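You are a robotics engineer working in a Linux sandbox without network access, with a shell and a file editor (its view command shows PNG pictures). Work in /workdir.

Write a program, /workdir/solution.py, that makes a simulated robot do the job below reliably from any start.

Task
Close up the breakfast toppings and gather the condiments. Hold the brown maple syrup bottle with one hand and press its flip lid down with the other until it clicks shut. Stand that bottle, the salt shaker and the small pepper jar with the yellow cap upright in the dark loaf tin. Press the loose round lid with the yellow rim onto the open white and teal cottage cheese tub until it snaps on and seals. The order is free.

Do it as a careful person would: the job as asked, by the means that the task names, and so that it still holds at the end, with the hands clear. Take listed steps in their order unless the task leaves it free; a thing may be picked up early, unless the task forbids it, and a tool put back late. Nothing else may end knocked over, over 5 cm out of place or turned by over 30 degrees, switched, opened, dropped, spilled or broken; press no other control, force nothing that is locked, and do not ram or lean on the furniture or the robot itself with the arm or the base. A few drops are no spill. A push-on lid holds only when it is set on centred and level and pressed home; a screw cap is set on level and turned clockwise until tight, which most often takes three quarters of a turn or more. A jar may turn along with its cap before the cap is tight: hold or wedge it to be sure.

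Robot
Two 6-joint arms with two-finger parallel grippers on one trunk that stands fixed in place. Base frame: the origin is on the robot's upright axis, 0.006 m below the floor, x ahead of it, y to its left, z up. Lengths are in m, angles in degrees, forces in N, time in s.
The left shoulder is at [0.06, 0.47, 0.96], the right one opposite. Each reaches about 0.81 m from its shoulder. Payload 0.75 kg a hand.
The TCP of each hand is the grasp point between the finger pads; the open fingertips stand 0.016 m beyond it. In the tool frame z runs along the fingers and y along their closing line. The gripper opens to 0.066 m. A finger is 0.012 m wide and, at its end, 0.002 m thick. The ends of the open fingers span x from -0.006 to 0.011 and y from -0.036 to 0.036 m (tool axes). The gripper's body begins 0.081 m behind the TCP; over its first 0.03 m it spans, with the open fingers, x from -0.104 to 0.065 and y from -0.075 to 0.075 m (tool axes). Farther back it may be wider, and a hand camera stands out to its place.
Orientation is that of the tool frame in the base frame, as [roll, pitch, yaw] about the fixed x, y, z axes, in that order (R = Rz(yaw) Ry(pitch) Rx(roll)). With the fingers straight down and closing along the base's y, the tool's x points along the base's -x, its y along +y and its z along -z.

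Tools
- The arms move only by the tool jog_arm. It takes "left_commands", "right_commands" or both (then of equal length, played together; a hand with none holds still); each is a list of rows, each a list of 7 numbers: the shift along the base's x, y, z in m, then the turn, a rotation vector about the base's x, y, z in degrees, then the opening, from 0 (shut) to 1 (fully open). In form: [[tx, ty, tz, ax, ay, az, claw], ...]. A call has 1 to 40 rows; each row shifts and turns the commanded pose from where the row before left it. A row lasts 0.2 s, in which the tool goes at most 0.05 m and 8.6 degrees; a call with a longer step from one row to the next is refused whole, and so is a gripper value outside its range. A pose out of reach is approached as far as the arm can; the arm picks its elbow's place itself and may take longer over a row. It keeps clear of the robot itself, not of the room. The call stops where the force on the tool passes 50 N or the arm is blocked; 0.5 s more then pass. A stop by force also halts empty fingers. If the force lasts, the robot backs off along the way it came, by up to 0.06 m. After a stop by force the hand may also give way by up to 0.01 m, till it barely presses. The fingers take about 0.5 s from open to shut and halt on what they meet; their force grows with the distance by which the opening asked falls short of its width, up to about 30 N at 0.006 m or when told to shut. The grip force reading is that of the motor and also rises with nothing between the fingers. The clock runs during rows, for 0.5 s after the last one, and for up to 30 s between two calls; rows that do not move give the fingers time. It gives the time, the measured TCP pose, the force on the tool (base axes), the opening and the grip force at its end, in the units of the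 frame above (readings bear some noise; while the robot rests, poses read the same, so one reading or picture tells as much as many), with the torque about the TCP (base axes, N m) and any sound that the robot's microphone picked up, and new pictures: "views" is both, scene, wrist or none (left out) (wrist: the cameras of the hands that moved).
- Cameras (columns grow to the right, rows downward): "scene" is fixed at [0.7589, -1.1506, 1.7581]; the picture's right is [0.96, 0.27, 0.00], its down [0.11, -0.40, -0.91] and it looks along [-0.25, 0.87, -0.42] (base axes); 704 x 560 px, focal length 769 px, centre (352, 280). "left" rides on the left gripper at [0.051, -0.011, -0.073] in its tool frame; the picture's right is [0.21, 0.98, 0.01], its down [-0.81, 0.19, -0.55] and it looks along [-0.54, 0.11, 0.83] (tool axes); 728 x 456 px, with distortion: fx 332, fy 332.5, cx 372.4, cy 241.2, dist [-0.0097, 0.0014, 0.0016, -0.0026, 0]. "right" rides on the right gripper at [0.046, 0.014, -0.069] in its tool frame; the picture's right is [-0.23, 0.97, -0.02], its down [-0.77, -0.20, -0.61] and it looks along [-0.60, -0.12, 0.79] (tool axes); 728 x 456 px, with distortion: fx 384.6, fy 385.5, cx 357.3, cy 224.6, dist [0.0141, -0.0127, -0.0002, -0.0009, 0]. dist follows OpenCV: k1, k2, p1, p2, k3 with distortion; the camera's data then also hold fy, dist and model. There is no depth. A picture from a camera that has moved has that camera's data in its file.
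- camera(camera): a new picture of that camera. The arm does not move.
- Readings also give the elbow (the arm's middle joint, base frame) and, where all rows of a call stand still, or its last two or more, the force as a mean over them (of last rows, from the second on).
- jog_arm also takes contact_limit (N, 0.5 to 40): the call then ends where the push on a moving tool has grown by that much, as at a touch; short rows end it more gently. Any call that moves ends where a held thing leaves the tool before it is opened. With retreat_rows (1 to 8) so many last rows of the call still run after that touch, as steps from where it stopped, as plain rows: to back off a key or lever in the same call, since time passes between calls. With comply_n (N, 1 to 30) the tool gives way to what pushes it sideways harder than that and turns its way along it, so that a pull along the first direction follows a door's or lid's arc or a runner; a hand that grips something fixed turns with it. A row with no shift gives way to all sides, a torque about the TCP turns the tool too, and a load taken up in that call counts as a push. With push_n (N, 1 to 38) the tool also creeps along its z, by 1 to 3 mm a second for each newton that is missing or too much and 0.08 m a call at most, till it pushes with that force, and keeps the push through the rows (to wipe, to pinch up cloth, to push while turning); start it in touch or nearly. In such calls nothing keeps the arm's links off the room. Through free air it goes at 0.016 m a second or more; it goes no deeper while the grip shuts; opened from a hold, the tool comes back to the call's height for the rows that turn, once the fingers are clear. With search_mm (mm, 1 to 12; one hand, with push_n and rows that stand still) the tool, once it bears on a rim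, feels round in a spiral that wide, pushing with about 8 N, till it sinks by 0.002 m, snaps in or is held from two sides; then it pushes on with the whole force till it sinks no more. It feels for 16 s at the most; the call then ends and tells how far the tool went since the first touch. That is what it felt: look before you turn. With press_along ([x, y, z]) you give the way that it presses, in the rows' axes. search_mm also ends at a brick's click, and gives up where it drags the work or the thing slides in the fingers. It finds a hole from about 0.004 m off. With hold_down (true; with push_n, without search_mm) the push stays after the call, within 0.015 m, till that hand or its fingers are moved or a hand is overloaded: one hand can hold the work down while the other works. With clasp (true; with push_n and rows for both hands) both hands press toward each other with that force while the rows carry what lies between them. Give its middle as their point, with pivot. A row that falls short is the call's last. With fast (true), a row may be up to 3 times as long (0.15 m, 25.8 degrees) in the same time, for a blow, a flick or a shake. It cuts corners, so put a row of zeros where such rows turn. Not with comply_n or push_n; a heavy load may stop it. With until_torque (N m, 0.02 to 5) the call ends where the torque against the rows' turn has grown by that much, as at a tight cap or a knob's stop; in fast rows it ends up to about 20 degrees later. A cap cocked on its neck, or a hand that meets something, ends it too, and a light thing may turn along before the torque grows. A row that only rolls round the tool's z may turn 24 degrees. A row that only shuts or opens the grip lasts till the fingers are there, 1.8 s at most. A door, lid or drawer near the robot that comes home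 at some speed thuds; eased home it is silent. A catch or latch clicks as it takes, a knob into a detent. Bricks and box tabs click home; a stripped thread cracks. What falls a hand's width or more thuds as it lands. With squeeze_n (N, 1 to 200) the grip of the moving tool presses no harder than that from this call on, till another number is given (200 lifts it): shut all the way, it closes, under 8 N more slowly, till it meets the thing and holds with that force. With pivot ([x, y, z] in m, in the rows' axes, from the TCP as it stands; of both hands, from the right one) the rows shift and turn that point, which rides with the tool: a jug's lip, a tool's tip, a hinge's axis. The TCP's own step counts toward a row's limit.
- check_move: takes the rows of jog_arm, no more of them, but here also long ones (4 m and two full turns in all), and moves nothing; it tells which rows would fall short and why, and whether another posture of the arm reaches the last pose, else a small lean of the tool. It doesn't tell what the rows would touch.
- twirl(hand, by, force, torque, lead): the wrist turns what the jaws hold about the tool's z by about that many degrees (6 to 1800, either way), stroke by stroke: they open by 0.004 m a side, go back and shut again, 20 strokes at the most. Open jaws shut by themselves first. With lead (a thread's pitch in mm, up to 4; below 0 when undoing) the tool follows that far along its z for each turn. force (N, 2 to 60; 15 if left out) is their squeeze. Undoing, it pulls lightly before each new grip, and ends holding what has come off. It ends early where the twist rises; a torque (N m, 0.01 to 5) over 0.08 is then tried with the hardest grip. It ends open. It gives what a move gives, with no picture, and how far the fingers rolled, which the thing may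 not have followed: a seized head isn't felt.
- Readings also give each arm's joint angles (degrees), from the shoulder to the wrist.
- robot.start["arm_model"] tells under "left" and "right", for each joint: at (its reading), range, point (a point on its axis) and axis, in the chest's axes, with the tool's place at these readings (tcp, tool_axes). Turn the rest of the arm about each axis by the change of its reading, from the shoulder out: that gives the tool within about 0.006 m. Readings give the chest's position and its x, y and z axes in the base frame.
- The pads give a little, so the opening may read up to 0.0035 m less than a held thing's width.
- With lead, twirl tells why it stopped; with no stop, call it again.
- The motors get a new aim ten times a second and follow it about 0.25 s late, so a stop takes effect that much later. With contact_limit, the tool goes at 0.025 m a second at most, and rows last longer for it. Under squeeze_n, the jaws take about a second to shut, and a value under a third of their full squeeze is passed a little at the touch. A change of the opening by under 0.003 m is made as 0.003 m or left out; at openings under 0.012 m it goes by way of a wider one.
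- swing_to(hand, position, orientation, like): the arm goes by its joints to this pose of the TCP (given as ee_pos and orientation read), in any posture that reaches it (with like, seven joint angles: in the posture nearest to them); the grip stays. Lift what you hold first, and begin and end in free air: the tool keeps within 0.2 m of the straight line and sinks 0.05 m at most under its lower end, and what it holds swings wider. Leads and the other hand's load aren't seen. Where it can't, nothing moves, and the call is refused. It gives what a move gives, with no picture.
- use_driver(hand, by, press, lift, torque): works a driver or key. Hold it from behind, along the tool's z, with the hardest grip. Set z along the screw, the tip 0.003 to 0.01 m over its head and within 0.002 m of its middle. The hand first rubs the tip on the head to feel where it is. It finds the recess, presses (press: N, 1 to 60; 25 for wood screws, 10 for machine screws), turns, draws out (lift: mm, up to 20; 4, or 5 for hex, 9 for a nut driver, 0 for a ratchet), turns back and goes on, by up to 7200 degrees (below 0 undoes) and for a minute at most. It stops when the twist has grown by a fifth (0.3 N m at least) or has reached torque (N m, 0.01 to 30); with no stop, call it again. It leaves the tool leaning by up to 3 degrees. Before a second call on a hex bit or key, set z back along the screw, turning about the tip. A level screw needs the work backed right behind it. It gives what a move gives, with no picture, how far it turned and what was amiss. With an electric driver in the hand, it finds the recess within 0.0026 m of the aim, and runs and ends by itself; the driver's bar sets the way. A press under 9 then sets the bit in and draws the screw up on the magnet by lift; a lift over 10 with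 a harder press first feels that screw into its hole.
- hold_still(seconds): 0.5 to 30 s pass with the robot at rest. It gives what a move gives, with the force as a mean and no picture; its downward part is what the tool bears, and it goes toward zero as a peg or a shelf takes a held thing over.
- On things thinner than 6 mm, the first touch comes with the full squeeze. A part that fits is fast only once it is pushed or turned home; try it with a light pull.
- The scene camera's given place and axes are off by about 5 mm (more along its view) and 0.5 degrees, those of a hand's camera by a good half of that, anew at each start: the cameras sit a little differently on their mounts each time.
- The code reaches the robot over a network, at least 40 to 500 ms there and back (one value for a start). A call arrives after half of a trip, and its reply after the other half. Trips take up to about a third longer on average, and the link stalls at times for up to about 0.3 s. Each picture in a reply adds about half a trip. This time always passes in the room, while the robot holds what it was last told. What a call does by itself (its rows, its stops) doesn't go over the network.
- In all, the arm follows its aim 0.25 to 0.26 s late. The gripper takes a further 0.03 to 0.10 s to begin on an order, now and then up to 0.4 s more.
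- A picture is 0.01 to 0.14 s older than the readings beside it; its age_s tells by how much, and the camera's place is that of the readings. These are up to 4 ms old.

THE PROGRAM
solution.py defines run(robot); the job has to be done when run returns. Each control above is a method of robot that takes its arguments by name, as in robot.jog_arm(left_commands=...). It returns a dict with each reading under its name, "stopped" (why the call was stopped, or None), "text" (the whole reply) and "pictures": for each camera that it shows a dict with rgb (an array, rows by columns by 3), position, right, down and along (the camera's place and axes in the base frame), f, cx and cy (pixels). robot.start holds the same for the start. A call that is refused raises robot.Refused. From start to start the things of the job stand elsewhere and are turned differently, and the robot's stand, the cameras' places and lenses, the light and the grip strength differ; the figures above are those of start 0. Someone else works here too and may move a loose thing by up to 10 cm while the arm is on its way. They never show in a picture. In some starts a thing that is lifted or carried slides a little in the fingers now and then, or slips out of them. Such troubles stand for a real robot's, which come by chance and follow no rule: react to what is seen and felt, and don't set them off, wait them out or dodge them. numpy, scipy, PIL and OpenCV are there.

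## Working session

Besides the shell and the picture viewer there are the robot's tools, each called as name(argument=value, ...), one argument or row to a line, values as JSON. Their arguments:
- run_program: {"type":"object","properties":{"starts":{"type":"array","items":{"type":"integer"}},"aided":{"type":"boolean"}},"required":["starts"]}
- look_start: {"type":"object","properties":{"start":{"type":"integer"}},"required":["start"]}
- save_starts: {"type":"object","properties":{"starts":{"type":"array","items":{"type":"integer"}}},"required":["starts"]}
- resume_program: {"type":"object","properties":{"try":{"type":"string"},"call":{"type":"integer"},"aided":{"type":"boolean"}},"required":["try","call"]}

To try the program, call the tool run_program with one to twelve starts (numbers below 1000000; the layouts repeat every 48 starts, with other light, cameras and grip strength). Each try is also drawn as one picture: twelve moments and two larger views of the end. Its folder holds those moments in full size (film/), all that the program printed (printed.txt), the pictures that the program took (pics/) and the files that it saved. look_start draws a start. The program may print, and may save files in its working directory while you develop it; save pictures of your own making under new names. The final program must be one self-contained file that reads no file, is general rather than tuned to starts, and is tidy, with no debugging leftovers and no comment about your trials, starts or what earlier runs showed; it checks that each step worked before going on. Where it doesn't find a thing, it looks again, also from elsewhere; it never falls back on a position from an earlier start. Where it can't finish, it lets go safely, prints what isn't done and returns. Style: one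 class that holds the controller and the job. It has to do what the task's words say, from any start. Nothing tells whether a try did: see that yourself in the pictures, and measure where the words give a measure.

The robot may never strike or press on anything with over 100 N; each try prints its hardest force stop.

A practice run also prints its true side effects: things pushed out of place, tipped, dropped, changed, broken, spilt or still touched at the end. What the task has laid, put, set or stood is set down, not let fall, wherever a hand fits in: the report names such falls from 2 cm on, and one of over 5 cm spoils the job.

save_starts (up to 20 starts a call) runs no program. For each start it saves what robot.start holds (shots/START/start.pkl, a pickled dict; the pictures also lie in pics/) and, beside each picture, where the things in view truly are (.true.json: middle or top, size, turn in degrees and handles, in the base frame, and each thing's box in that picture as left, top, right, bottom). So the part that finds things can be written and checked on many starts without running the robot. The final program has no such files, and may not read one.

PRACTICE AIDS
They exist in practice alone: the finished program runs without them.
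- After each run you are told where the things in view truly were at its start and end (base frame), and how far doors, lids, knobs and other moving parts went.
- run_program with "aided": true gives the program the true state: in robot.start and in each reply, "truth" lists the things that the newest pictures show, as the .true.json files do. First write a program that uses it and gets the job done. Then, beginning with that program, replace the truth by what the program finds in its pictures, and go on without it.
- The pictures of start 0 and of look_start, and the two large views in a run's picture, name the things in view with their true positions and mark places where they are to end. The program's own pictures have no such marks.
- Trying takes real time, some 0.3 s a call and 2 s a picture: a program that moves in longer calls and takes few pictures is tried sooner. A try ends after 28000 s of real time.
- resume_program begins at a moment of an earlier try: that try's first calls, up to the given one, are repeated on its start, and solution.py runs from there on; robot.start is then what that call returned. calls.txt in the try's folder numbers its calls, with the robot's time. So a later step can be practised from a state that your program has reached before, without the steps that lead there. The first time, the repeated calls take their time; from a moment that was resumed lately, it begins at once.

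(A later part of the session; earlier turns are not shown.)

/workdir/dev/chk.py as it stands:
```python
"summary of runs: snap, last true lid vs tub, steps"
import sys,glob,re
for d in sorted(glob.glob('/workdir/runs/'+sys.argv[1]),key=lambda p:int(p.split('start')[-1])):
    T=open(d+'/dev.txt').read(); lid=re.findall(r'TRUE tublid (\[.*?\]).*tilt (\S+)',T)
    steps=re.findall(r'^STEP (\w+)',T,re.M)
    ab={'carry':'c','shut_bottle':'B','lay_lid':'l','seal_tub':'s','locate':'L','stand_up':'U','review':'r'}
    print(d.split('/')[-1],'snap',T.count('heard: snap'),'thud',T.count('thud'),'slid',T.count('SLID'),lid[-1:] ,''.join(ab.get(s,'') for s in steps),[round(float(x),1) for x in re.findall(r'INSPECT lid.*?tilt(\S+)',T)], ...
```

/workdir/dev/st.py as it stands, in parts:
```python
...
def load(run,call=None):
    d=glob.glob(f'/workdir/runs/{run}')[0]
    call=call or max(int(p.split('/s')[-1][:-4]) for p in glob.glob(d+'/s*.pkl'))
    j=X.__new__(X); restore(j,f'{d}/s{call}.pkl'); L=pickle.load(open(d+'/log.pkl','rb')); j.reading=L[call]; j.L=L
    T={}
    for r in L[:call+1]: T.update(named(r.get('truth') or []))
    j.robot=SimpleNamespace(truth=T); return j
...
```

```bash
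cd /workdir/dev; python chk.py '063*'; awk '/STEP lay_lid/{f=1} f' ../runs/063_start1006/dev.txt | grep -v "^STATE\|look_at\|take_pic" | cut -c1-230 | head -60
```

```text
063_start1000 snap 1 thud 0 slid 3 [('[0.564, -0.316, 0.9]', '0')] ccBBclllsssr [7.1, 0.1, 0.4] [] []
063_start1001 snap 1 thud 1 slid 4 [('[0.583, -0.179, 0.997]', '0')] cLUccBcllsssr [5.0, 0.3, 0.1] ['a move fell short: stopped in row 7 (left hand): t'] []
063_start1002 snap 1 thud 0 slid 0 [('[0.431, -0.228, 1.009]', '0')] ccBBcllsssr [6.7, 0.1, 0.1] [] []
063_start1003 snap 1 thud 0 slid 1 [('[0.51, -0.193, 0.91]', '0')] ccBclllssssr [9.0, 7.8, 0.4, 0.1] ["the clasp was stopped')"] []
063_start1004 snap 1 thud 0 slid 2 [('[0.475, -0.13, 0.927]', '0')] ccBBcllssr [0.4, 0.5] [] []
063_start1005 snap 1 thud 0 slid 0 [('[0.508, -0.157, 0.908]', '1')] ccBcllsssr [4.6, 0.0, 0.5] [] []
063_start1006 snap 0 thud 0 slid 2 [('[0.279, -0.085, 0.823]', '0')] ccBBclllLlLlLl [] ["a move fell short: out of reach')", "a move fell short: out of reach')", "a move fell short: out of reach')", "a move fell short: out of reach')"] []
063_start1007 snap 1 thud 0 slid 0 [('[0.474, -0.179, 1.026]', '0')] ccBcllssr [0.1, 0.2] [] []
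063_start1020 snap 1 thud 0 slid 1 [('[0.46, -0.202, 0.909]', '0')] ccBcllLlssr [0.3, 0.7] ["a move is out of reach')"] []
063_start1021 snap 0 thud 1 slid 1 [('[0.166, -0.121, 0.837]', '0')] ccBBclLLll [] ["the clasp was stopped')", "the clasped lid did not get to its goal')", "the clasp was stopped')", 'a move fell short: stopped in row 1 (right hand): '] ['tub']
063_start1022 snap 1 thud 0 slid 0 [('[0.484, -0.11, 0.894]', '0')] ccBBclssr [0.4, 0.4] [] []
063_start1030 snap 1 thud 0 slid 0 [('[0.421, -0.041, 0.905]', '0')] ccBLLBLLBclssr [0.1, 0.6] ["something was moved')", "something was moved')"] ['salt', 'salt']
STEP lay_lid []
PINCHPLAN 7.4 right [ 0.2666 -0.1276  0.8184] [ -1.45  31.   -90.  ]
CLASPPLAN 6.2 [0.06   0.1039 0.    ] -36
CLASPPLAN to 5.1 [0.1636 0.     0.833 ] -2
  #130 341.4 hover/park/go l36 [0.2697, 0.4765, 1.2295] F[4.0, -1.0, -4.5] w0.0659 0.1  
  #131 347.5 slide_lid/hover/go r25 [0.2924, -0.2114, 0.9039] F[-1.5, -2.8, 2.6] w0.0659 0.1  
CONFIRM lid [ 0.2798 -0.1859  0.8184] yaw0 tilt0.0 fit0.71/0.71 s8.9 shift [-2.9  2.1  0. ]
  #133 350.9 touch_down/take_steps/line r9 [0.2913, -0.2061, 0.8517] F[-0.2, 2.3, 5.9] w0.0588 0.1  
  #134 352.0 take_steps/line/settle r3 [0.2947, -0.2052, 0.8517] F[1.8, 3.5, 4.3] w0.0588 0.2  
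  #135 353.2 touch_down/take_steps/line r3 [0.2942, -0.2019, 0.8369] F[1.1, 2.4, 5.7] w0.0588 0.1  
  #136 354.9 slide_lid/touch_down/push r6 [0.2937, -0.201, 0.8337] F[-0.2, 1.5, 5.0] w0.0588 0.1  
  #137 357.9 lay_lid/slide_lid/push r12 [0.2777, -0.1357, 0.8315] F[-3.8, -14.4, 3.8] w0.0588 0.1  
      TRUE tublid [0.277, -0.12, 0.823] by [-13.  63.   0.] tilt 0 yaw -105.0 
  #138 359.3 lay_lid/slide_lid/push r4 [0.2742, -0.1328, 0.8312] F[-3.7, -13.8, 5.4] w0.0588 0.1  
      TRUE tublid [0.274, -0.117, 0.823] by [-3.  3.  0.] tilt 0 yaw -105.0 
  #139 360.6 lay_lid/slide_lid/set_fingers r3 [0.2737, -0.1324, 0.8309] F[-3.7, -14.0, 5.0] w0.0657 0.2  
      TRUE tublid [0.27, -0.117, 0.827] by [-4.  0.  4.] tilt 12 yaw -104.0 
  #140 362.0 lay_lid/slide_lid/line r4 [0.2737, -0.1486, 0.8751] F[5.9, 13.7, -4.2] w0.0657 0.0  
      TRUE tublid [0.267, -0.118, 0.823] by [-3. -1. -4.] tilt 0 yaw -103.0 
LOCATED lid [ 0.2595 -0.1217  0.8184] yaw0 tilt0.0 fit0.58/0.71 s2.4 shift [-7.1  5.9  0. ]
STEP lay_lid []
PINCHPLAN 6.9 right [ 0.2675 -0.0919  0.8184] [ -1.45  31.   -90.  ]
  #145 379.9 slide_lid/hover/go r33 [0.249, -0.1459, 0.9049] F[0.4, 2.6, 5.7] w0.0657 0.0  
CONFIRM lid [ 0.2604 -0.1221  0.8184] yaw0 tilt0.0 fit0.58/0.71 s2.4 shift [ 0.9 -0.4  0. ]
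  #147 383.3 touch_down/take_steps/line r9 [0.2495, -0.1435, 0.8546] F[-0.4, 2.7, 5.7] w0.0588 0.0  
  #148 384.5 touch_down/take_steps/line r3 [0.2509, -0.1431, 0.8359] F[0.7, 2.7, 5.1] w0.0588 0.0  
  #149 386.3 slide_lid/touch_down/push r6 [0.2511, -0.1429, 0.8331] F[0.3, 2.2, 5.7] w0.0588 0.0  
  #150 388.4 lay_lid/slide_lid/push r8 [0.2632, -0.1077, 0.832] F[-5.2, -14.0, 3.7] w0.0588 0.3  
      TRUE tublid [0.28, -0.088, 0.823] by [13. 30.  0.] tilt 0 yaw -106.0 
  #151 389.8 lay_lid/slide_lid/push r4 [0.2613, -0.1039, 0.8319] F[-5.4, -15.7, 7.1] w0.0588 0.1  
      TRUE tublid [0.279, -0.085, 0.823] by [-1.  3.  0.] tilt 0 yaw -106.0 
  #152 391.2 lay_lid/slide_lid/set_fingers r3 [0.2583, -0.1028, 0.8317] F[-4.8, -11.5, 7.7] w0.0655 0.1  
  #153 392.5 lay_lid/slide_lid/line r4 [0.2537, -0.1183, 0.8778] F[6.3, 13.8, -4.2] w0.0659 0.0  
LOCATED lid [ 0.2714 -0.0906  0.8184] yaw0 tilt0.0 fit0.70/0.71 s2.6 shift [3.9 1.3 0. ]
STEP lay_lid []
PINCHPLAN 4.3 right [ 0.2714 -0.0906  0.8184] [ -1.45  31.   -90.  ]
  #158 410.0 pinch_lid/hover/go r29 [0.2034, -0.0629, 0.8877] F[-0.8, 3.6, 6.2] w0.0659 0.0  
CONFIRM lid [ 0.2691 -0.089   0.8184] yaw0 tilt0.0 fit0.70/0.71 s2.6 shift [-2.3  1.6  0. ]
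  #160 412.8 pinch_lid/take_steps/line r6 [0.2133, -0.0605, 0.8573] F[-1.1, 0.8, 5.8] w0.0598 0.1  
  #161 414.0 take_steps/line/settle r3 [0.2164, -0.0606, 0.8575] F[-0.8, -3.5, 3.4] w0.0598 0.0  
  #162 415.1 take_steps/line/settle r3 [0.2182, -0.0615, 0.8579] F[0.1, 4.6, 4.0] w0.0598 0.1  
  #163 416.3 take_steps/line/settle r3 [0.2165, -0.0575, 0.8614] F[-1.3, -12.6, 0.7] w0.0598 0.0  
  #164 417.7 pinch_lid/take_steps/line r6 [0.2274, -0.0615, 0.8421] F[-0.5, 3.1, 5.8] w0.0598 0.0  ["right hand out of reach, approached as far as the arm can: row 4 (row 4: the arm would meet the robot's body; short by 0.008 m an
TROUBLE RuntimeError('a move fell short: out of reach')
STEP let_go ['right']
  #165 418.4 attempt/let_go/relax r1 [0.2284, -0.0617, 0.8419] F[-0.8, 2.1, -1.5] w0.0598 0.1  
  #166 419.8 let_go/release/set_fingers r3 [0.2289, -0.0615, 0.8421] F[0.1, 10.3, -2.1] w0.0659 0.0  
  #167 421.6 let_go/release/line r6 [0.204, -0.0621, 0.8843] F[1.6, -0.5, -8.1] w0.0659 0.1  
STEP let_go ['left']
  #168 422.4 attempt/let_go/relax l1 [0.268, 0.4787, 1.2347] F[-0.1, -1.2, -9.2] w0.0659 0.1  
STEP locate ['lid']
LOCATED lid [ 0.2721 -0.092   0.8184] yaw0 tilt0.0 fit0.68/0.71 s2.6 shift [ 2.9 -3.  -0. ]
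STEP lay_lid []
PINCHPLAN 4.2 right [ 0.2721 -0.092   0.8184] [ -1.45  31.   -90.  ]
  #173 443.3 pinch_lid/hover/go r35 [0.2022, -0.0652, 0.8851] F[0.2, -0.2, 5.5] w0.0659 0.1  
CONFIRM lid [ 0.2698 -0.0892  0.8184] yaw0 tilt0.0 fit0.68/0.71 s2.6 shift [-2.2  2.8  0. ]
  #175 446.2 pinch_lid/take_steps/line r6 [0.2151, -0.0606, 0.8596] F[-3.8, -9.5, 2.9] w0.0598 0.0  
  #176 447.4 take_steps/line/settle r3 [0.2167, -0.0612, 0.8585] F[-3.3, -11.6, 3.0] w0.0598 0.0  
  #177 448.7 pinch_lid/take_steps/line r6 [0.229, -0.0606, 0.8379] F[-3.1, -10.4, 4.4] w0.0598 0.2  ["right hand out of reach, approached as far as the arm can: row 4 (row 4: the arm would meet the robot's body; short by 0.006 m a
TROUBLE RuntimeError('a move fell short: out of reach')
```

```bash
cd /workdir/dev; grep "^counter\|FOUND" ../runs/063_start1021/dev.txt | cut -c1-150; awk '/STEP lay_lid/{f=1} f' ../runs/063_start1021/dev.txt | grep -v "^STATE\|look_at\|take_pic" | cut -c1-200 | head -150
```

```text
counter 0.790939690243684 edge 0.21108122039859548 [1.     0.0096 0.    ] {'left': 39, 'right': 44}
FOUND tin [0.487  0.1754 0.7909] yaw143 tilt0.0 fit0.67/0.67 s10.8 [0.8579 0.8579 0.8547] [-0.  1.] 0
FOUND bottle [0.2932 0.1861 0.7909] yaw65 tilt0.0 fit0.62/0.62 s10.5 [0.8601 0.8601 0.8594] [-1.  2.] 142
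FOUND tub [ 0.4183 -0.1686  0.7909] yaw0 tilt0.0 fit0.68/0.68 s11.2 [0.86  0.86  0.863] [-2.  0.] 0
FOUND lid [ 0.3034 -0.135   0.7909] yaw0 tilt0.0 fit0.72/0.72 s10.4 [0.8549 0.8549 0.8694]  0
FOUND jar [0.3931 0.3648 0.7909] yaw0 tilt0.0 fit0.66/0.66 s8.4 [0.8729 0.8729 0.8567] [0. 2.] 0
FOUND salt [ 0.2412 -0.0463  0.7909] yaw0 tilt0.0 fit0.47/0.47 s10.6 [0.8859 0.8859 0.8725] [-2.  2.] 0
STEP lay_lid []
PINCHPLAN 116.7 right [ 0.2356 -0.3457  0.7909] [-14.45  25.   -90.  ]
CLASPPLAN 2.6 [0. 0. 0.] -96
CLASPPLAN to 2.3 [ 0.4183 -0.1686  0.8886] -60
  #128 366.4 lay_lid/clasp_lid/go r23 [0.2849, -0.1991, 0.8736] F[-9.0, -10.3, 2.3] w0.066 0.0  
  #129 371.5 lay_lid/clasp_lid/go l21 [0.3168, -0.0874, 0.8954] F[-8.6, 14.6, 2.3] w0.066 0.1  
CONFIRM lid [ 0.3034 -0.1357  0.7909] yaw0 tilt0.0 fit0.72/0.72 s10.4 shift [ 0.  -0.7  0. ]
  #131 375.6 touch_down/take_steps/line r9 [0.2933, -0.1891, 0.8263] F[1.3, 2.7, 7.4] w0.059 0.2  
  #132 377.1 touch_down/take_steps/line r3 [0.2946, -0.1901, 0.8078] F[2.1, 3.3, 7.4] w0.059 0.1  
  #133 379.1 clasp_lid/touch_down/push r6 [0.2947, -0.1901, 0.8077] F[1.9, 3.8, 8.6] w0.0592 0.2  
  #134 381.0 lay_lid/clasp_lid/push r5 [0.2958, -0.1773, 0.8084] F[-6.3, -8.7, -0.8] w0.059 0.1  
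  #135 383.4 touch_down/take_steps/line l8 [0.3175, -0.0917, 0.8465] F[-5.3, 10.4, 4.3] w0.066 0.1  
  #136 384.9 touch_down/take_steps/line l3 [0.3188, -0.0935, 0.8328] F[2.7, -1.7, 5.1] w0.066 0.0  
  #137 386.9 clasp_lid/touch_down/push l6 [0.3186, -0.0942, 0.8307] F[1.5, -0.5, 6.4] w0.066 0.2  
  #138 388.8 lay_lid/clasp_lid/push l5 [0.3194, -0.1028, 0.8307] F[-7.7, 17.2, 5.5] w0.066 0.7  
      TRUE tublid [0.306, -0.137, 0.796] by [ 0. -2.  0.] tilt 0 yaw -61.0 
  #139 396.9 lay_lid/clasp_lid/set_fingers l12 [0.3197, -0.1021, 0.8287] F[-8.4, 17.8, 5.2] w0.0598 1.4  
STEP lead_clasp ['right']
  #140 399.1 lead_clasp/step_clasp/step_clasp l2 [0.3216, -0.0997, 0.8282] F[5.3, -0.6, -4.6] w0.0507 2.2 r2 [0.2942, -0.1806, 0.8094] F[6.3, 2.5, -8.8] w0.0597 0.7  
      TRUE tublid [0.304, -0.138, 0.797] by [-2.  0.  1.] tilt 1 yaw -67.0 
CLASPED z 0.795 true [-0. -0. -2.] tilt 1 w 0.0507 2.2
  #141 400.8 lead_clasp/step_clasp/step_clasp l2 [0.3185, -0.0957, 0.8244] F[12.6, -11.2, -7.3] w0.0469 1.7 r2 [0.296, -0.1772, 0.8125] F[-1.4, -5.8, -9.1] w0.0592 1.0  
      TRUE tublid [0.306, -0.137, 0.798] by [2. 1. 1.] tilt 2 yaw -65.0 
CLASPED z 0.797 true [ 2.  1. -4.] tilt 2 w 0.0469 1.7
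  #142 402.0 lead_clasp/step_clasp/step_clasp l2 [0.3187, -0.0954, 0.8266] F[13.5, -13.3, -9.5] w0.0473 2.7 r2 [0.2962, -0.1767, 0.816] F[-0.2, -4.8, -9.8] w0.0592 1.4  
      TRUE tublid [0.307, -0.136, 0.801] by [1. 1. 3.] tilt 3 yaw -65.0 
CLASPED z 0.8 true [ 3.  2. -3.] tilt 3 w 0.0473 2.7
  #143 403.2 lead_clasp/step_clasp/step_clasp l2 [0.3202, -0.0959, 0.8344] F[13.4, -11.8, -8.9] w0.0473 2.4 r2 [0.2968, -0.1774, 0.8186] F[1.6, -4.4, -10.5] w0.0592 1.7  
      TRUE tublid [0.308, -0.137, 0.806] by [ 1. -1.  5.] tilt 1 yaw -65.0 
CLASPED z 0.802 true [ 4.  0. -1.] tilt 1 w 0.0473 2.4
  #144 404.5 lead_clasp/step_clasp/step_clasp l2 [0.3202, -0.099, 0.8512] F[-0.6, 5.6, -8.3] w0.0471 3.1 r2 [0.2957, -0.1806, 0.8278] F[-0.2, -8.2, -12.8] w0.0593 2.2  
      TRUE tublid [0.307, -0.14, 0.818] by [-1. -3. 12.] tilt 6 yaw -66.0 
CLASPED z 0.814 true [ 1. -3. -1.] tilt 6 w 0.0471 3.1
  #145 405.7 lead_clasp/step_clasp/step_clasp l2 [0.3218, -0.0954, 0.8566] F[-0.5, 4.7, -10.1] w0.0471 2.0 r2 [0.2978, -0.1767, 0.8424] F[-0.3, -7.9, -11.9] w0.0593 2.2  
      TRUE tublid [0.308, -0.136, 0.828] by [ 1.  4. 10.] tilt 1 yaw -66.0 
CLASPED z 0.826 true [ 2.  1. -2.] tilt 1 w 0.0471 2.0
  #146 407.0 lead_clasp/step_clasp/step_clasp l2 [0.322, -0.0959, 0.8701] F[-1.8, 6.2, -8.4] w0.0471 2.3 r2 [0.2983, -0.1774, 0.8541] F[2.0, -5.7, -10.8] w0.0593 2.3  
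      TRUE tublid [0.309, -0.137, 0.841] by [ 1. -1. 13.] tilt 1 yaw -66.0 
CLASPED z 0.837 true [ 3.  0. -1.] tilt 1 w 0.0471 2.3
  #147 408.2 lead_clasp/step_clasp/step_clasp l2 [0.3203, -0.0961, 0.8822] F[1.5, 3.5, -8.9] w0.0473 3.2 r2 [0.297, -0.178, 0.8628] F[0.2, -7.9, -11.7] w0.0593 2.7  
      TRUE tublid [0.307, -0.137, 0.851] by [-2.  0. 10.] tilt 3 yaw -65.0 
CLASPED z 0.848 true [ 2.  0. -2.] tilt 3 w 0.0473 3.2
  #148 409.4 lead_clasp/step_clasp/step_clasp l2 [0.3199, -0.096, 0.8888] F[-0.7, 8.5, -9.9] w0.0474 3.7 r2 [0.2983, -0.1773, 0.8753] F[-0.4, -8.7, -12.0] w0.0593 1.9  
      TRUE tublid [0.307, -0.136, 0.861] by [ 0.  1. 10.] tilt 2 yaw -65.0 
CLASPED z 0.86 true [ 2.  1. -3.] tilt 2 w 0.0474 3.7
  #149 410.7 lead_clasp/step_clasp/step_clasp l2 [0.3208, -0.0972, 0.9061] F[-0.9, 10.5, -9.4] w0.0474 4.1 r2 [0.2987, -0.1794, 0.8865] F[-1.0, -9.5, -11.1] w0.0595 2.8  
      TRUE tublid [0.307, -0.138, 0.875] by [ 0. -2. 14.] tilt 3 yaw -65.0 
CLASPED z 0.871 true [ 2. -1. -1.] tilt 3 w 0.0474 4.1
  #150 411.9 lead_clasp/step_clasp/step_clasp l2 [0.3207, -0.0973, 0.9164] F[-1.4, 7.5, -9.2] w0.0473 3.0 r2 [0.2999, -0.18, 0.8984] F[1.3, -9.7, -11.7] w0.0595 2.3  
      TRUE tublid [0.308, -0.138, 0.886] by [ 1.  0. 11.] tilt 2 yaw -65.0 
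CLASPED z 0.883 true [ 3. -1. -1.] tilt 2 w 0.0473 3.0
  #151 413.2 lead_clasp/step_clasp/step_clasp l2 [0.3186, -0.0963, 0.926] F[-0.1, 7.6, -8.9] w0.0473 3.1 r2 [0.2982, -0.1786, 0.9098] F[0.7, -10.4, -11.6] w0.0595 2.9  
      TRUE tublid [0.306, -0.137, 0.896] by [-2.  1. 10.] tilt 0 yaw -65.0 
CLASPED z 0.894 true [ 1.  0. -2.] tilt 0 w 0.0473 3.1
  #152 414.4 lead_clasp/step_clasp/step_clasp l2 [0.3172, -0.0961, 0.9366] F[0.2, 8.8, -10.1] w0.0474 2.5 r2 [0.2976, -0.1788, 0.9217] F[0.3, -8.9, -11.2] w0.0595 2.3  
      TRUE tublid [0.305, -0.136, 0.908] by [-1.  1. 12.] tilt 1 yaw -64.0 
CLASPED z 0.905 true [ 1.  1. -2.] tilt 1 w 0.0474 2.5
  #153 415.6 lead_clasp/step_clasp/step_clasp l2 [0.3181, -0.097, 0.95] F[-0.5, 9.1, -9.1] w0.0474 3.5 r2 [0.2992, -0.18, 0.932] F[-0.7, -8.0, -11.1] w0.0595 2.5  
      TRUE tublid [0.306, -0.137, 0.919] by [ 1. -1. 11.] tilt 2 yaw -65.0 
CLASPED z 0.917 true [ 2.  0. -2.] tilt 2 w 0.0474 3.5
  #154 416.9 lead_clasp/step_clasp/step_clasp l2 [0.3218, -0.0988, 0.9529] F[-7.0, 19.1, -2.8] w0.0473 2.9 r2 [0.3052, -0.1826, 0.9333] F[-11.7, -15.9, -2.4] w0.0597 2.3  
      TRUE tublid [0.311, -0.14, 0.922] by [ 5. -3.  3.] tilt 3 yaw -63.0 
CLASPED z 0.916 true [-0. -1.  2.] tilt 3 w 0.0473 2.9
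  #155 418.2 lead_clasp/step_clasp/step_clasp l2 [0.3286, -0.1004, 0.9572] F[-9.4, 23.6, -0.5] w0.0473 2.6 r2 [0.3164, -0.1844, 0.9303] F[-14.4, -18.3, -3.7] w0.0597 2.1  
      TRUE tublid [0.32, -0.141, 0.922] by [ 9. -1.  0.] tilt 8 yaw -60.0 
CLASPED z 0.916 true [2. 0. 1.] tilt 8 w 0.0473 2.6
  #156 419.4 lead_clasp/step_clasp/step_clasp l2 [0.336, -0.1016, 0.9467] F[-9.7, 24.4, -0.3] w0.0473 2.5 r2 [0.3263, -0.1864, 0.9312] F[-13.8, -16.5, -2.0] w0.0597 2.9  
      TRUE tublid [0.328, -0.143, 0.919] by [ 8. -2. -3.] tilt 0 yaw -58.0 
CLASPED z 0.916 true [ 2.  0. -2.] tilt 0 w 0.0473 2.5
  #157 420.9 lead_clasp/step_clasp/step_clasp l2 [0.3422, -0.1041, 0.9463] F[-7.9, 22.0, -1.1] w0.0473 3.1 r2 [0.3346, -0.1896, 0.9329] F[-12.9, -14.4, -2.9] w0.0597 2.8  
      TRUE tublid [0.335, -0.146, 0.92] by [ 7. -3.  1.] tilt 2 yaw -56.0 
CLASPED z 0.916 true [ 2. -1. -1.] tilt 2 w 0.0473 3.1
  #158 422.1 lead_clasp/step_clasp/step_clasp l2 [0.3464, -0.1046, 0.9476] F[-9.2, 24.4, -0.9] w0.0471 2.0 r2 [0.3428, -0.1905, 0.9303] F[-14.2, -14.9, -1.9] w0.0597 3.1  
      TRUE tublid [0.341, -0.147, 0.919] by [ 6. -1. -1.] tilt 1 yaw -53.0 
CLASPED z 0.916 true [ 1.  0. -2.] tilt 1 w 0.0471 2.0
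  #159 423.3 lead_clasp/step_clasp/step_clasp l2 [0.3521, -0.1077, 0.9489] F[-10.2, 25.5, 0.4] w0.0473 2.8 r2 [0.3533, -0.1938, 0.93] F[-14.4, -14.9, -2.4] w0.0593 2.3  
      TRUE tublid [0.349, -0.15, 0.92] by [ 8. -3.  1.] tilt 2 yaw -50.0 
CLASPED z 0.916 true [ 2. -1. -1.] tilt 2 w 0.0473 2.8
  #160 424.6 lead_clasp/step_clasp/step_clasp l2 [0.3567, -0.108, 0.946] F[-9.1, 23.8, -0.6] w0.0473 2.1 r2 [0.3605, -0.1941, 0.9304] F[-13.5, -14.7, -1.8] w0.0592 1.8  
      TRUE dairy tub [0.429, -0.2, 0.843] by [  9. -31.   0.] tilt 0 yaw 93.0 
      TRUE tublid [0.355, -0.15, 0.919] by [ 6.  0. -1.] tilt 0 yaw -48.0 
CLASPED z 0.916 true [ 1.  1. -2.] tilt 0 w 0.0473 2.1
  #161 426.4 lead_clasp/step_clasp/step_clasp l2 [0.3624, -0.1102, 0.9464] F[-5.7, 11.0, -3.2] w0.0464 0.0 r2 [0.3718, -0.1972, 0.9303] F[1.3, -0.5, 0.1] w0.0587 0.0 stopped in row 2 (right hand): the
      TRUE dairy tub [0.438, -0.231, 0.843] by [  9. -31.   0.] tilt 0 yaw 92.0 
      TRUE tublid [0.368, -0.152, 0.837] by [ 13.  -2. -82.] tilt 34 yaw -55.0 
TROUBLE RuntimeError('the clasp was stopped')
STEP lead_clasp ['right']
  #162 427.8 lead_clasp/step_clasp/step_clasp l2 [0.3563, -0.1093, 0.941] F[11.8, -19.1, -0.4] w0.0245 0.2 r2 [0.3619, -0.1946, 0.9275] F[10.4, 7.0, -2.9] w0.0587 0.1  ['heard: thud']
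      TRUE tublid [0.266, -0.17, 0.796] by [-102.  -18.  -41.] tilt 0 yaw -52.0 
CLASPED z 0.916 true [ -88.  -19. -124.] tilt 0 w 0.0245 0.2
  #163 429.0 lead_clasp/step_clasp/step_clasp l2 [0.3513, -0.1059, 0.9373] F[14.5, -21.7, -0.5] w0.0184 0.2 r2 [0.3508, -0.1939, 0.9296] F[15.7, 10.3, -1.2] w0.0587 0.0  
CLASPED z 0.916 true [ -80.  -21. -125.] tilt 0 w 0.0184 0.2
  #164 430.3 lead_clasp/step_clasp/step_clasp l2 [0.3445, -0.1032, 0.9391] F[12.5, -19.6, -2.2] w0.0184 0.1 r2 [0.3407, -0.1913, 0.9315] F[15.3, 10.4, -0.8] w0.0587 0.1  
CLASPED z 0.916 true [ -72.  -23. -125.] tilt 0 w 0.0184 0.1
  #165 431.6 lead_clasp/step_clasp/step_clasp l2 [0.3369, -0.1004, 0.9397] F[12.9, -20.5, -1.1] w0.0184 0.1 r2 [0.3293, -0.188, 0.9314] F[14.6, 10.0, 0.4] w0.0587 0.0  
CLASPED z 0.916 true [ -63.  -26. -125.] tilt 0 w 0.0184 0.1
  #166 432.8 lead_clasp/step_clasp/step_clasp l2 [0.3313, -0.0985, 0.9387] F[11.9, -21.2, -3.2] w0.0184 0.1 r2 [0.3191, -0.1855, 0.9325] F[13.6, 10.6, 0.1] w0.0587 0.0  
CLASPED z 0.916 true [ -55.  -28. -125.] tilt 0 w 0.0184 0.1
  #167 434.1 lead_clasp/step_clasp/step_clasp l2 [0.3243, -0.0965, 0.9398] F[9.9, -17.1, -3.3] w0.0184 0.1 r2 [0.3096, -0.1822, 0.9327] F[13.6, 11.3, 0.6] w0.0587 0.0  
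CLASPED z 0.916 true [ -47.  -30. -125.] tilt 0 w 0.0184 0.1
  #168 435.3 lead_clasp/step_clasp/step_clasp l2 [0.3182, -0.0949, 0.9393] F[8.0, -15.6, -3.7] w0.0184 0.2 r2 [0.2994, -0.1797, 0.9326] F[13.2, 11.0, 0.7] w0.0587 0.2  
CLASPED z 0.917 true [ -38.  -33. -125.] tilt 0 w 0.0184 0.2
  #169 436.6 lead_clasp/step_clasp/step_clasp l2 [0.3179, -0.095, 0.9382] F[2.4, -3.3, 5.2] w0.0184 0.0 r2 [0.298, -0.1797, 0.9265] F[1.9, 0.2, 7.0] w0.0587 0.0  
CLASPED z 0.909 true [ -39.  -33. -117.] tilt 0 w 0.0184 0.0
  #170 437.9 lead_clasp/step_clasp/step_clasp l2 [0.3176, -0.0937, 0.927] F[1.4, -2.6, 5.7] w0.0184 0.1 r2 [0.2973, -0.1793, 0.9165] F[-1.8, -1.9, 3.7] w0.0587 0.0  
CLASPED z 0.901 true [ -39.  -33. -109.] tilt 0 w 0.0184 0.1
  #171 439.1 lead_clasp/step_clasp/step_clasp l2 [0.3191, -0.0933, 0.9173] F[2.6, -2.6, 6.3] w0.0184 0.0 r2 [0.2978, -0.1784, 0.909] F[1.9, 3.2, 8.3] w0.0587 0.0  
CLASPED z 0.893 true [ -39.  -33. -102.] tilt 0 w 0.0184 0.0
  #172 440.4 lead_clasp/step_clasp/step_clasp l2 [0.3202, -0.0931, 0.9075] F[0.3, 2.2, 4.3] w0.0184 0.1 r2 [0.2987, -0.1791, 0.9019] F[1.1, 3.6, 8.5] w0.0587 0.0  
CLASPED z 0.885 true [-39. -33. -94.] tilt 0 w 0.0184 0.1
  #173 441.6 lead_clasp/step_clasp/step_clasp l2 [0.3201, -0.0922, 0.9017] F[1.4, -2.9, 5.2] w0.0184 0.0 r2 [0.2981, -0.1799, 0.8935] F[2.1, 2.2, 7.1] w0.0587 0.0  
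CLASPED z 0.878 true [-38. -33. -86.] tilt 0 w 0.0184 0.0
  #174 442.8 lead_clasp/step_clasp/step_clasp l2 [0.319, -0.0921, 0.8932] F[1.0, -3.3, 5.4] w0.0184 0.0 r2 [0.2978, -0.1785, 0.8865] F[0.9, 2.4, 7.1] w0.0587 0.1  
CLASPED z 0.87 true [-38. -33. -78.] tilt 0 w 0.0184 0.0
  #175 444.1 lead_clasp/step_clasp/step_clasp l2 [0.3194, -0.0919, 0.885] F[0.1, -0.9, 5.1] w0.0184 0.1 r2 [0.2992, -0.1796, 0.8776] F[3.8, 1.6, 8.8] w0.0587 0.0  
CLASPED z 0.862 true [-38. -33. -71.] tilt 0 w 0.0184 0.1
  #176 445.3 lead_clasp/step_clasp/step_clasp l2 [0.3204, -0.0909, 0.8785] F[1.6, -2.4, 5.6] w0.0184 0.1 r2 [0.2971, -0.1782, 0.8702] F[2.8, 1.0, 7.7] w0.0587 0.1  
CLASPED z 0.854 true [-38. -33. -63.] tilt 0 w 0.0184 0.1
  #177 446.6 lead_clasp/step_clasp/step_clasp l2 [0.3208, -0.09, 0.8705] F[2.7, -2.8, 4.8] w0.0184 0.0 r2 [0.2968, -0.1788, 0.8626] F[2.5, 1.9, 8.0] w0.0587 0.1  
CLASPED z 0.847 true [-38. -33. -55.] tilt 0 w 0.0184 0.0
  #178 447.8 lead_clasp/step_clasp/step_clasp l2 [0.3196, -0.0887, 0.8622] F[0.8, -0.5, 4.3] w0.0184 0.1 r2 [0.2968, -0.1785, 0.8543] F[1.8, 2.3, 8.3] w0.0587 0.1  
CLASPED z 0.839 true [-38. -33. -47.] tilt 0 w 0.0184 0.1
  #179 449.2 lead_clasp/step_clasp/step_clasp l2 [0.3191, -0.0882, 0.8532] F[2.5, -1.7, 5.0] w0.0184 0.0 r2 [0.2968, -0.1778, 0.8475] F[-0.8, 0.9, 5.4] w0.0587 0.0  
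CLASPED z 0.831 true [-38. -33. -40.] tilt 0 w 0.0184 0.0
  #180 450.4 lead_clasp/step_clasp/step_clasp l2 [0.3222, -0.0903, 0.8473] F[-5.0, 10.7, 4.2] w0.0184 0.0 r2 [0.2962, -0.178, 0.8389] F[1.5, 3.1, 7.1] w0.0587 0.1  
CLASPED z 0.823 true [-38. -33. -32.] tilt 0 w 0.0184 0.0
  #181 451.7 lead_clasp/step_clasp/step_clasp l2 [0.3202, -0.0889, 0.8382] F[2.4, -2.0, 4.8] w0.0184 0.1 r2 [0.2957, -0.1787, 0.8318] F[2.3, 3.0, 7.3] w0.0587 0.1  
CLASPED z 0.816 true [-38. -33. -24.] tilt 0 w 0.0184 0.1
  #182 452.9 lead_clasp/step_clasp/step_clasp l2 [0.3195, -0.0887, 0.8317] F[3.4, -3.1, 4.7] w0.0184 0.1 r2 [0.296, -0.178, 0.8236] F[2.7, 3.3, 6.8] w0.0587 0.0  
CLASPED z 0.808 true [-38. -33. -16.] tilt 0 w 0.0184 0.1
  #183 454.2 lead_clasp/step_clasp/step_clasp l2 [0.3202, -0.0892, 0.824] F[-5.5, 7.7, 4.7] w0.0184 0.1 r2 [0.2962, -0.1778, 0.8163] F[2.9, 3.1, 9.0] w0.0587 0.0  
CLASPED z 0.8 true [-38. -33.  -9.] tilt 0 w 0.0184 0.1
  #184 455.5 lead_clasp/step_clasp/step_clasp l2 [0.3198, -0.0893, 0.8152] F[-9.3, 13.7, 7.8] w0.0184 0.0 r2 [0.2967, -0.1777, 0.8159] F[-0.2, -5.6, 31.6] w0.0595 2.7  
CLASPED z 0.792 true [-38. -33.  -1.] tilt 0 w 0.0184 0.0
  #185 457.2 attempt/lay_lid/clasp_lid l3 [0.3189, -0.1004, 0.8306] F[-0.3, -6.0, 8.9] w0.0641 0.2 r3 [0.2996, -0.178, 0.8164] F[-1.2, -9.3, 25.5] w0.0656 0.9  
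  #186 459.3 lay_lid/clasp_lid/line l6 [0.3202, -0.0654, 0.8308] F[6.8, -16.8, -3.1] w0.0651 0.0  
  #187 461.4 lay_lid/clasp_lid/line r6 [0.2947, -0.2065, 0.8176] F[9.3, 11.4, -8.5] w0.0655 0.0  
      TRUE tublid [0.266, -0.174, 0.796] by [ 0. -4.  0.] tilt 0 yaw -52.0 
TROUBLE RuntimeError('the clasped lid did not get to its goal')
STEP let_go ['left']
  #188 462.4 attempt/let_go/relax l1 [0.3201, -0.065, 0.831] F[2.2, -7.7, 1.7] w0.0655 0.1  
  #189 463.9 let_go/release/set_fingers l3 [0.3201, -0.0651, 0.831] F[1.7, -8.7, 1.8] w0.0655 0.2  
  #190 465.9 let_go/release/line l6 [0.326, -0.0281, 0.8587] F[9.3, -14.1, -6.9] w0.066 0.1  
STEP let_go ['right']
  #191 467.0 attempt/let_go/relax r1 [0.2929, -0.2077, 0.8171] F[-1.8, -0.7, -4.5] w0.0655 0.0  
  #192 468.4 let_go/release/set_fingers r3 [0.2931, -0.2079, 0.8171] F[-1.1, 0.7, -4.8] w0.0655 0.1  
  #193 470.3 let_go/release/line r5 [0.2924, -0.2248, 0.8648] F[-0.2, 1.4, -11.0] w0.0655 0.1  
STEP locate ['lid']
NOTICED tub [ 0.4369 -0.2313  0.7909] yaw0 tilt0.0 fit0.50/0.68 s1.5
LOCATED lid [ 0.2637 -0.1728  0.7924] yaw0 tilt0.0 fit0.76/0.72 s2.7 shift [-40.5 -35.4  -0. ]
```

```bash
cd /workdir/dev; awk '/NOTICED tub/{f=1} f' ../runs/063_start1021/dev.txt | grep -v "^STATE\|look_at\|take_pic\|TRUE tublid.*tilt [0-4] \|step_clasp.*[0-9]  $" | cut -c1-330 | head -90
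```

```text
NOTICED tub [ 0.4369 -0.2313  0.7909] yaw0 tilt0.0 fit0.50/0.68 s1.5
LOCATED lid [ 0.2637 -0.1728  0.7924] yaw0 tilt0.0 fit0.76/0.72 s2.7 shift [-40.5 -35.4  -0. ]
STEP locate ['tub']
LOCATED tub [ 0.436  -0.2311  0.7909] yaw0 tilt0.0 fit0.70/0.68 s3.0 shift [-0.9  0.2  0. ]
STEP lay_lid []
PINCHPLAN 112.9 right [ 0.2356 -0.3531  0.7924] [-14.45  25.   -90.  ]
CLASPPLAN 2.6 [0. 0. 0.] -94
CLASPPLAN to 4.5 [ 0.1649 -0.12    0.833 ] -57
  #203 502.9 lay_lid/clasp_lid/go r13 [0.2598, -0.2272, 0.8808] F[2.3, 0.8, 9.3] w0.0655 0.1  
  #204 508.7 lay_lid/clasp_lid/go l25 [0.2733, -0.1224, 0.8923] F[-9.1, 17.5, 1.1] w0.066 0.0  
CONFIRM lid [ 0.2638 -0.1731  0.7924] yaw0 tilt0.0 fit0.76/0.72 s2.7 shift [ 0.1 -0.3  0. ]
  #206 512.8 touch_down/take_steps/line r9 [0.2567, -0.2279, 0.8272] F[1.3, 3.3, 8.5] w0.0585 0.1  
  #207 514.3 touch_down/take_steps/line r3 [0.2571, -0.2274, 0.8085] F[3.5, 1.4, 8.3] w0.0585 0.1  
  #208 516.3 clasp_lid/touch_down/push r6 [0.2562, -0.2277, 0.8074] F[-2.8, -1.3, 3.8] w0.0587 0.2  
  #209 518.2 lay_lid/clasp_lid/push r5 [0.2588, -0.2132, 0.8078] F[-7.5, -10.4, 2.5] w0.0585 0.1  
  #210 520.7 touch_down/take_steps/line l8 [0.2779, -0.1282, 0.8478] F[0.0, 1.5, 5.3] w0.066 0.0  
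  #211 522.1 touch_down/take_steps/line l3 [0.2781, -0.1291, 0.8312] F[2.1, -2.7, 6.4] w0.066 0.0  
  #212 524.2 clasp_lid/touch_down/push l6 [0.2784, -0.1298, 0.8298] F[0.5, 1.5, 8.7] w0.0658 0.0  
  #213 526.0 lay_lid/clasp_lid/push l5 [0.2799, -0.1377, 0.8296] F[-12.2, 29.3, 9.2] w0.066 0.6  
  #214 534.0 lay_lid/clasp_lid/set_fingers l12 [0.2798, -0.137, 0.8287] F[-8.8, 27.3, 7.9] w0.0629 3.4  
STEP lead_clasp ['right']
CLASPED z 0.794 true [ 1.  1. -2.] tilt 1 w 0.0626 2.1
CLASPED z 0.797 true [ 2.  1. -2.] tilt 4 w 0.0593 2.7
CLASPED z 0.799 true [ 1.  1. -4.] tilt 5 w 0.0592 2.2
CLASPED z 0.802 true [ 1. -2.  2.] tilt 4 w 0.0532 2.7
CLASPED z 0.811 true [ 2. -0. -2.] tilt 1 w 0.053 1.3
CLASPED z 0.821 true [2. 1. 0.] tilt 1 w 0.0529 1.7
CLASPED z 0.831 true [ 1.  1. -1.] tilt 1 w 0.053 2.3
CLASPED z 0.841 true [ 1. -1. -1.] tilt 4 w 0.0532 3.6
CLASPED z 0.851 true [ 2.  2. -1.] tilt 2 w 0.053 2.8
CLASPED z 0.861 true [ 2.  1. -0.] tilt 0 w 0.053 3.1
CLASPED z 0.861 true [2. 1. 1.] tilt 1 w 0.0529 1.6
CLASPED z 0.861 true [ 2.  0. -1.] tilt 1 w 0.0503 1.5
CLASPED z 0.861 true [ 1.  1. -1.] tilt 0 w 0.0503 1.3
CLASPED z 0.861 true [1. 1. 0.] tilt 1 w 0.0505 2.5
CLASPED z 0.861 true [ 0. -1. -1.] tilt 0 w 0.0503 2.2
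CLASPED z 0.861 true [ 1.  0. -1.] tilt 0 w 0.0503 1.9
CLASPED z 0.861 true [ 1. -0. -1.] tilt 1 w 0.0503 2.4
CLASPED z 0.861 true [ 0.  1. -1.] tilt 1 w 0.0503 1.4
CLASPED z 0.861 true [ 1.  0. -1.] tilt 0 w 0.0503 1.5
CLASPED z 0.861 true [ 1. -0. -1.] tilt 1 w 0.0505 1.7
CLASPED z 0.861 true [ 0. -0. -1.] tilt 0 w 0.0507 2.8
CLASPED z 0.861 true [ 1. -1.  0.] tilt 0 w 0.0505 2.3
CLASPED z 0.861 true [-1. -0. -2.] tilt 0 w 0.0503 2.2
CLASPED z 0.861 true [3. 2. 0.] tilt 1 w 0.0503 2.5
CLASPED z 0.861 true [3. 1. 0.] tilt 2 w 0.0467 2.2
CLASPED z 0.861 true [ 2.  1. -1.] tilt 1 w 0.0467 1.3
STEP confirm ['lid', 'right']
CONFIRM lid [ 0.1653 -0.1188  0.861 ] yaw0 tilt0.0 fit0.76/0.72 s2.7 shift [0.5 1.2 0. ]
STEP lead_clasp ['right']
CLASPED z 0.858 true [ 1. -0.  1.] tilt 2 w 0.0467 2.0
CLASPED z 0.854 true [3. 0. 0.] tilt 2 w 0.0467 2.2
CLASPED z 0.851 true [ 1.  1. -1.] tilt 3 w 0.0467 2.4
CLASPED z 0.847 true [ 2.  0. -1.] tilt 1 w 0.0467 2.0
CLASPED z 0.844 true [ 1.  0. -2.] tilt 1 w 0.0467 2.2
CLASPED z 0.84 true [ 2.  1. -2.] tilt 2 w 0.0467 2.1
  #248 579.4 lead_clasp/step_clasp/step_clasp l2 [0.1545, -0.078, 0.859] F[-5.1, 5.2, 4.4] w0.0399 1.8 r2 [0.1881, -0.1561, 0.8543] F[5.6, -4.2, 7.3] w0.0588 1.9  ["right hand out of reach, approached as far as the arm can: row 1 (row 1: the arm would meet the robot's body; short by 0.003 m and 0.0 degrees)"]
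TROUBLE RuntimeError('the clasp was stopped')
  #249 581.1 attempt/lay_lid/clasp_lid l3 [0.1593, -0.0813, 0.8647] F[-0.6, -1.4, 4.0] w0.0655 0.1 r3 [0.1848, -0.1536, 0.855] F[3.1, 1.5, 6.8] w0.066 0.1  
  #250 583.3 lay_lid/clasp_lid/line l6 [0.1484, -0.0528, 0.8649] F[2.3, -15.1, -4.6] w0.0655 0.0  
  #251 585.4 lay_lid/clasp_lid/line r6 [0.1986, -0.1798, 0.8581] F[7.8, 12.9, -7.1] w0.066 0.1  
LOCATED lid [ 0.1642 -0.1199  0.833 ] yaw0 tilt0.0 fit0.79/0.72 s3.0 shift [-0.7  0.1  0. ]
STEP lay_lid []
PINCHPLAN 0.2 right [ 0.1642 -0.1199  0.833 ] [180.  45. -90.]
  #257 606.6 pinch_lid/hover/go r11 [0.2384, -0.1201, 0.8812] F[3.1, 3.4, 6.9] w0.066 0.1  
CONFIRM lid [ 0.1653 -0.1196  0.833 ] yaw0 tilt0.0 fit0.79/0.72 s3.0 shift [1.1 0.3 0. ]
  #259 610.2 pinch_lid/take_steps/line r6 [0.2183, -0.1245, 0.8578] F[7.0, 5.5, 4.2] w0.0428 0.0  
  #260 611.6 take_steps/line/settle r3 [0.2189, -0.1201, 0.8608] F[-10.2, -13.9, 0.1] w0.0428 0.0  
  #261 613.1 take_steps/line/settle r3 [0.2183, -0.1199, 0.8612] F[-7.6, -10.0, 0.8] w0.0428 0.0  
  #262 615.1 pinch_lid/take_steps/line r6 [0.1957, -0.1234, 0.8418] F[4.4, 3.8, 5.4] w0.0428 0.0  
  #263 616.6 take_steps/line/settle r3 [0.1946, -0.1221, 0.8398] F[-0.8, -3.6, 4.8] w0.0428 0.0  
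  #264 618.0 take_steps/line/settle r3 [0.1953, -0.1211, 0.8384] F[0.0, 0.5, 4.2] w0.0428 0.1  
  #265 619.1 pinch_lid/take_steps/line r1 [0.1953, -0.1215, 0.8372] F[0.5, -0.3, -1.6] w0.0289 0.0 stopped in row 1 (right hand): the arm was blocked (hand on something outside); the commanded pose is now the measured one ['stops so far: 1', 'stopped in row 1 (right hand): the arm was blocked (hand on something outside); the com
TROUBLE RuntimeError('a move fell short: stopped in row 1 (right hand): the arm was blocked (hand on something outside); the commanded pose is now the measured one')
```

```bash
cd /workdir/dev; grep -B7 -A8 "TROUBLE" ../runs/063_start1003/dev.txt | cut -c1-260; echo; grep -B14 -A14 "TROUBLE" ../runs/063_start1020/dev.txt | grep -v "look_at\|STATE" | cut -c1-200; grep "PINCHPLAN" ../runs/063_start1020/dev.txt; grep "#164" ../runs/063_start1006/dev.txt; python - <<'EOF'
import pickle
L=pickle.load(open('/workdir/runs/063_start1006/log.pkl','rb')); print(L[164]['text'][:500]); print(L[164]['right_joint angles'],L[164]['right_orientation'])
EOF
```

```text
  #172 395.4 lead_clasp/step_clasp/step_clasp l2 [0.1306, -0.099, 0.8755] F[-4.8, 2.1, 5.9] w0.0472 2.9 r2 [0.1924, -0.1597, 0.8537] F[4.3, -2.8, 7.3] w0.0596 1.4  
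      TRUE tublid [0.166, -0.12, 0.845] by [ 0.  0. -3.] tilt 1 yaw -93.0 
CLASPED z 0.84 true [2. 0. 0.] tilt 1 w 0.0472 2.9
  #173 396.4 lead_clasp/step_clasp/step_clasp l2 [0.1319, -0.0979, 0.8688] F[-3.6, 7.5, 4.8] w0.047 2.4 r2 [0.1925, -0.1586, 0.8526] F[5.4, -2.7, 8.2] w0.0596 1.7  
      TRUE tublid [0.167, -0.119, 0.842] by [ 1.  1. -3.] tilt 4 yaw -94.0 
CLASPED z 0.837 true [3. 1. 1.] tilt 4 w 0.047 2.4
  #174 397.2 lead_clasp/step_clasp/step_clasp l2 [0.132, -0.0979, 0.8672] F[-6.2, 13.0, 9.4] w0.0475 3.8 r2 [0.1925, -0.1584, 0.8526] F[6.6, -4.2, 8.5] w0.0596 1.5  ["right hand out of reach, approached as far as the arm can: row 1 (row 1: the arm would meet t
TROUBLE RuntimeError('the clasp was stopped')
  #175 398.6 attempt/lay_lid/clasp_lid l3 [0.1352, -0.1019, 0.8733] F[-0.8, 3.0, 2.8] w0.0651 0.2 r3 [0.1895, -0.1558, 0.853] F[1.7, 0.6, 7.3] w0.0656 0.0  
      TRUE tublid [0.168, -0.118, 0.837] by [ 1.  0. -4.] tilt 0 yaw -93.0 
  #176 400.4 lay_lid/clasp_lid/line l6 [0.1237, -0.0746, 0.8732] F[1.2, -16.0, -4.1] w0.0652 0.0  
  #177 402.2 lay_lid/clasp_lid/line r6 [0.204, -0.1825, 0.8576] F[7.2, 12.3, -7.4] w0.0656 0.0  
  #178 409.3 look_at/park/go l32 [0.2751, 0.4755, 1.2402] F[1.7, -2.4, -6.9] w0.0656 0.1  
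  #179 414.0 locate/look_at/go r20 [0.097, -0.1617, 0.9701] F[1.2, 13.4, 2.4] w0.0656 0.1  
  #180 414.8 locate/look_at/take_pictures r1 [0.097, -0.1617, 0.9701] F[1.0, 13.1, 3.8] w0.0656 0.1  
  #181 421.1 locate/look_at/go r27 [0.2231, -0.1859, 0.9626] F[1.4, -0.6, 8.2] w0.0656 0.1  

CLASPED z 0.849 true [ 3.  5. -1.] tilt 2 w 0.0378 1.7
  #171 420.0 lead_clasp/step_clasp/step_clasp l2 [0.1305, -0.0905, 0.874] F[-4.3, -0.5, 6.4] w0.0381 2.0 r2 [0.1957, -0.1567, 0.8643] F[6.0, -2.8, 6.7] w0.0594 2.8  
      TRUE tublid [0.166, -0.118, 0.847] by [ 0. -2. -5.] tilt 1 yaw -22.0 
CLASPED z 0.845 true [ 3.  2. -2.] tilt 1 w 0.0381 2.0
  #172 421.1 lead_clasp/step_clasp/step_clasp l2 [0.1301, -0.0888, 0.8697] F[-4.1, -0.6, 5.6] w0.0383 2.9 r2 [0.1954, -0.1544, 0.8621] F[-1.8, -14.7, 2.6] w0.0594 2.0  
      TRUE tublid [0.166, -0.116, 0.844] by [ 0.  2. -3.] tilt 1 yaw -22.0 
CLASPED z 0.841 true [ 3.  4. -1.] tilt 1 w 0.0383 2.9
  #173 422.2 lead_clasp/step_clasp/step_clasp l2 [0.13, -0.0891, 0.8663] F[-3.6, -0.5, 6.3] w0.0383 2.1 r2 [0.1953, -0.155, 0.8586] F[6.2, -2.8, 7.1] w0.0594 2.3  
      TRUE tublid [0.165, -0.117, 0.841] by [-1. -1. -3.] tilt 1 yaw -22.0 
CLASPED z 0.837 true [ 2.  3. -0.] tilt 1 w 0.0383 2.1
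  #174 423.4 lead_clasp/step_clasp/step_clasp l2 [0.1293, -0.0887, 0.8637] F[-2.4, 6.3, 5.7] w0.0381 1.9 r2 [0.1947, -0.1552, 0.8544] F[5.0, -2.2, 12.1] w0.0592 1.4  
      TRUE tublid [0.164, -0.117, 0.837] by [-1.  0. -4.] tilt 0 yaw -23.0 
CLASPED z 0.833 true [ 1.  3. -0.] tilt 0 w 0.0381 1.9
  #175 424.9 attempt/lay_lid/clasp_lid l3 [0.1341, -0.0927, 0.8719] F[-1.6, -2.3, 7.5] w0.0651 0.1 r3 [0.1929, -0.153, 0.8548] F[3.4, 0.4, 9.8] w0.066 0.0  
TROUBLE RuntimeError('a move is out of reach')
STEP let_go ['left']
  #176 425.8 attempt/let_go/relax l1 [0.1341, -0.0925, 0.8717] F[1.0, 5.3, 0.4] w0.0651 0.1  
  #177 427.1 let_go/release/set_fingers l3 [0.1341, -0.0925, 0.8717] F[1.4, 6.1, 1.6] w0.0651 0.0  
  #178 428.8 let_go/release/line l5 [0.1174, -0.0639, 0.8994] F[1.0, -16.1, -5.6] w0.066 0.2  
STEP let_go ['right']
  #179 429.7 attempt/let_go/relax r1 [0.1926, -0.1529, 0.8548] F[2.5, 0.1, -0.4] w0.0658 0.0  
  #180 431.0 let_go/release/set_fingers r3 [0.1926, -0.1529, 0.8548] F[2.1, -1.6, 0.3] w0.0658 0.1  
  #181 432.9 let_go/release/line r6 [0.1966, -0.164, 0.9017] F[-0.9, 1.3, -10.1] w0.066 0.1  
STEP locate ['lid']
PINCHPLAN 21.4 right [ 0.2587 -0.2188  0.8031] [  0.4  25.  -90. ]
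PINCHPLAN 20.1 right [ 0.2586 -0.2088  0.8031] [  0.4  25.  -90. ]
PINCHPLAN 0.2 right [ 0.1595 -0.1195  0.833 ] [180.  45. -90.]
  #164 417.7 pinch_lid/take_steps/line r6 [0.2274, -0.0615, 0.8421] F[-0.5, 3.1, 5.8] w0.0598 0.0  ["right hand out of reach, approached as far as the arm can: row 4 (row 4: the arm would meet the robot's body; short by 0.008 m and 0.0 degrees)"]
time_s: 417.7
left_ee_pos: [0.2695, 0.4765, 1.2299]
left_orientation: [-179.2, 9.8, -176.8]
left_contact_force: [3.8, -1.7, -5.3]
left_moment: [0.12, -0.28, 0.03]
left_width: 0.0659
left_grasp_force: 0.1
left_joint angles: [-2.5, -24.8, 0.0, 80.4, 0.8, 114.7, 1.0]
left_elbow: [-0.012, 0.4668, 1.2571]
right_ee_pos: [0.2274, -0.0615, 0.8421]
right_orientation: [-149.1, 4.7, -89.3]
right_contact_force: [-0.5, 3.1, 5.8]
right_moment: [-0.31, -0.01, -0.18]
right_width: 0.0598
right_grasp_force: 0.0
r
[80.6, 23.4, 0.0, 108.0, -42.6, 46.8, 20.6] [-149.1, 4.7, -89.3]
```

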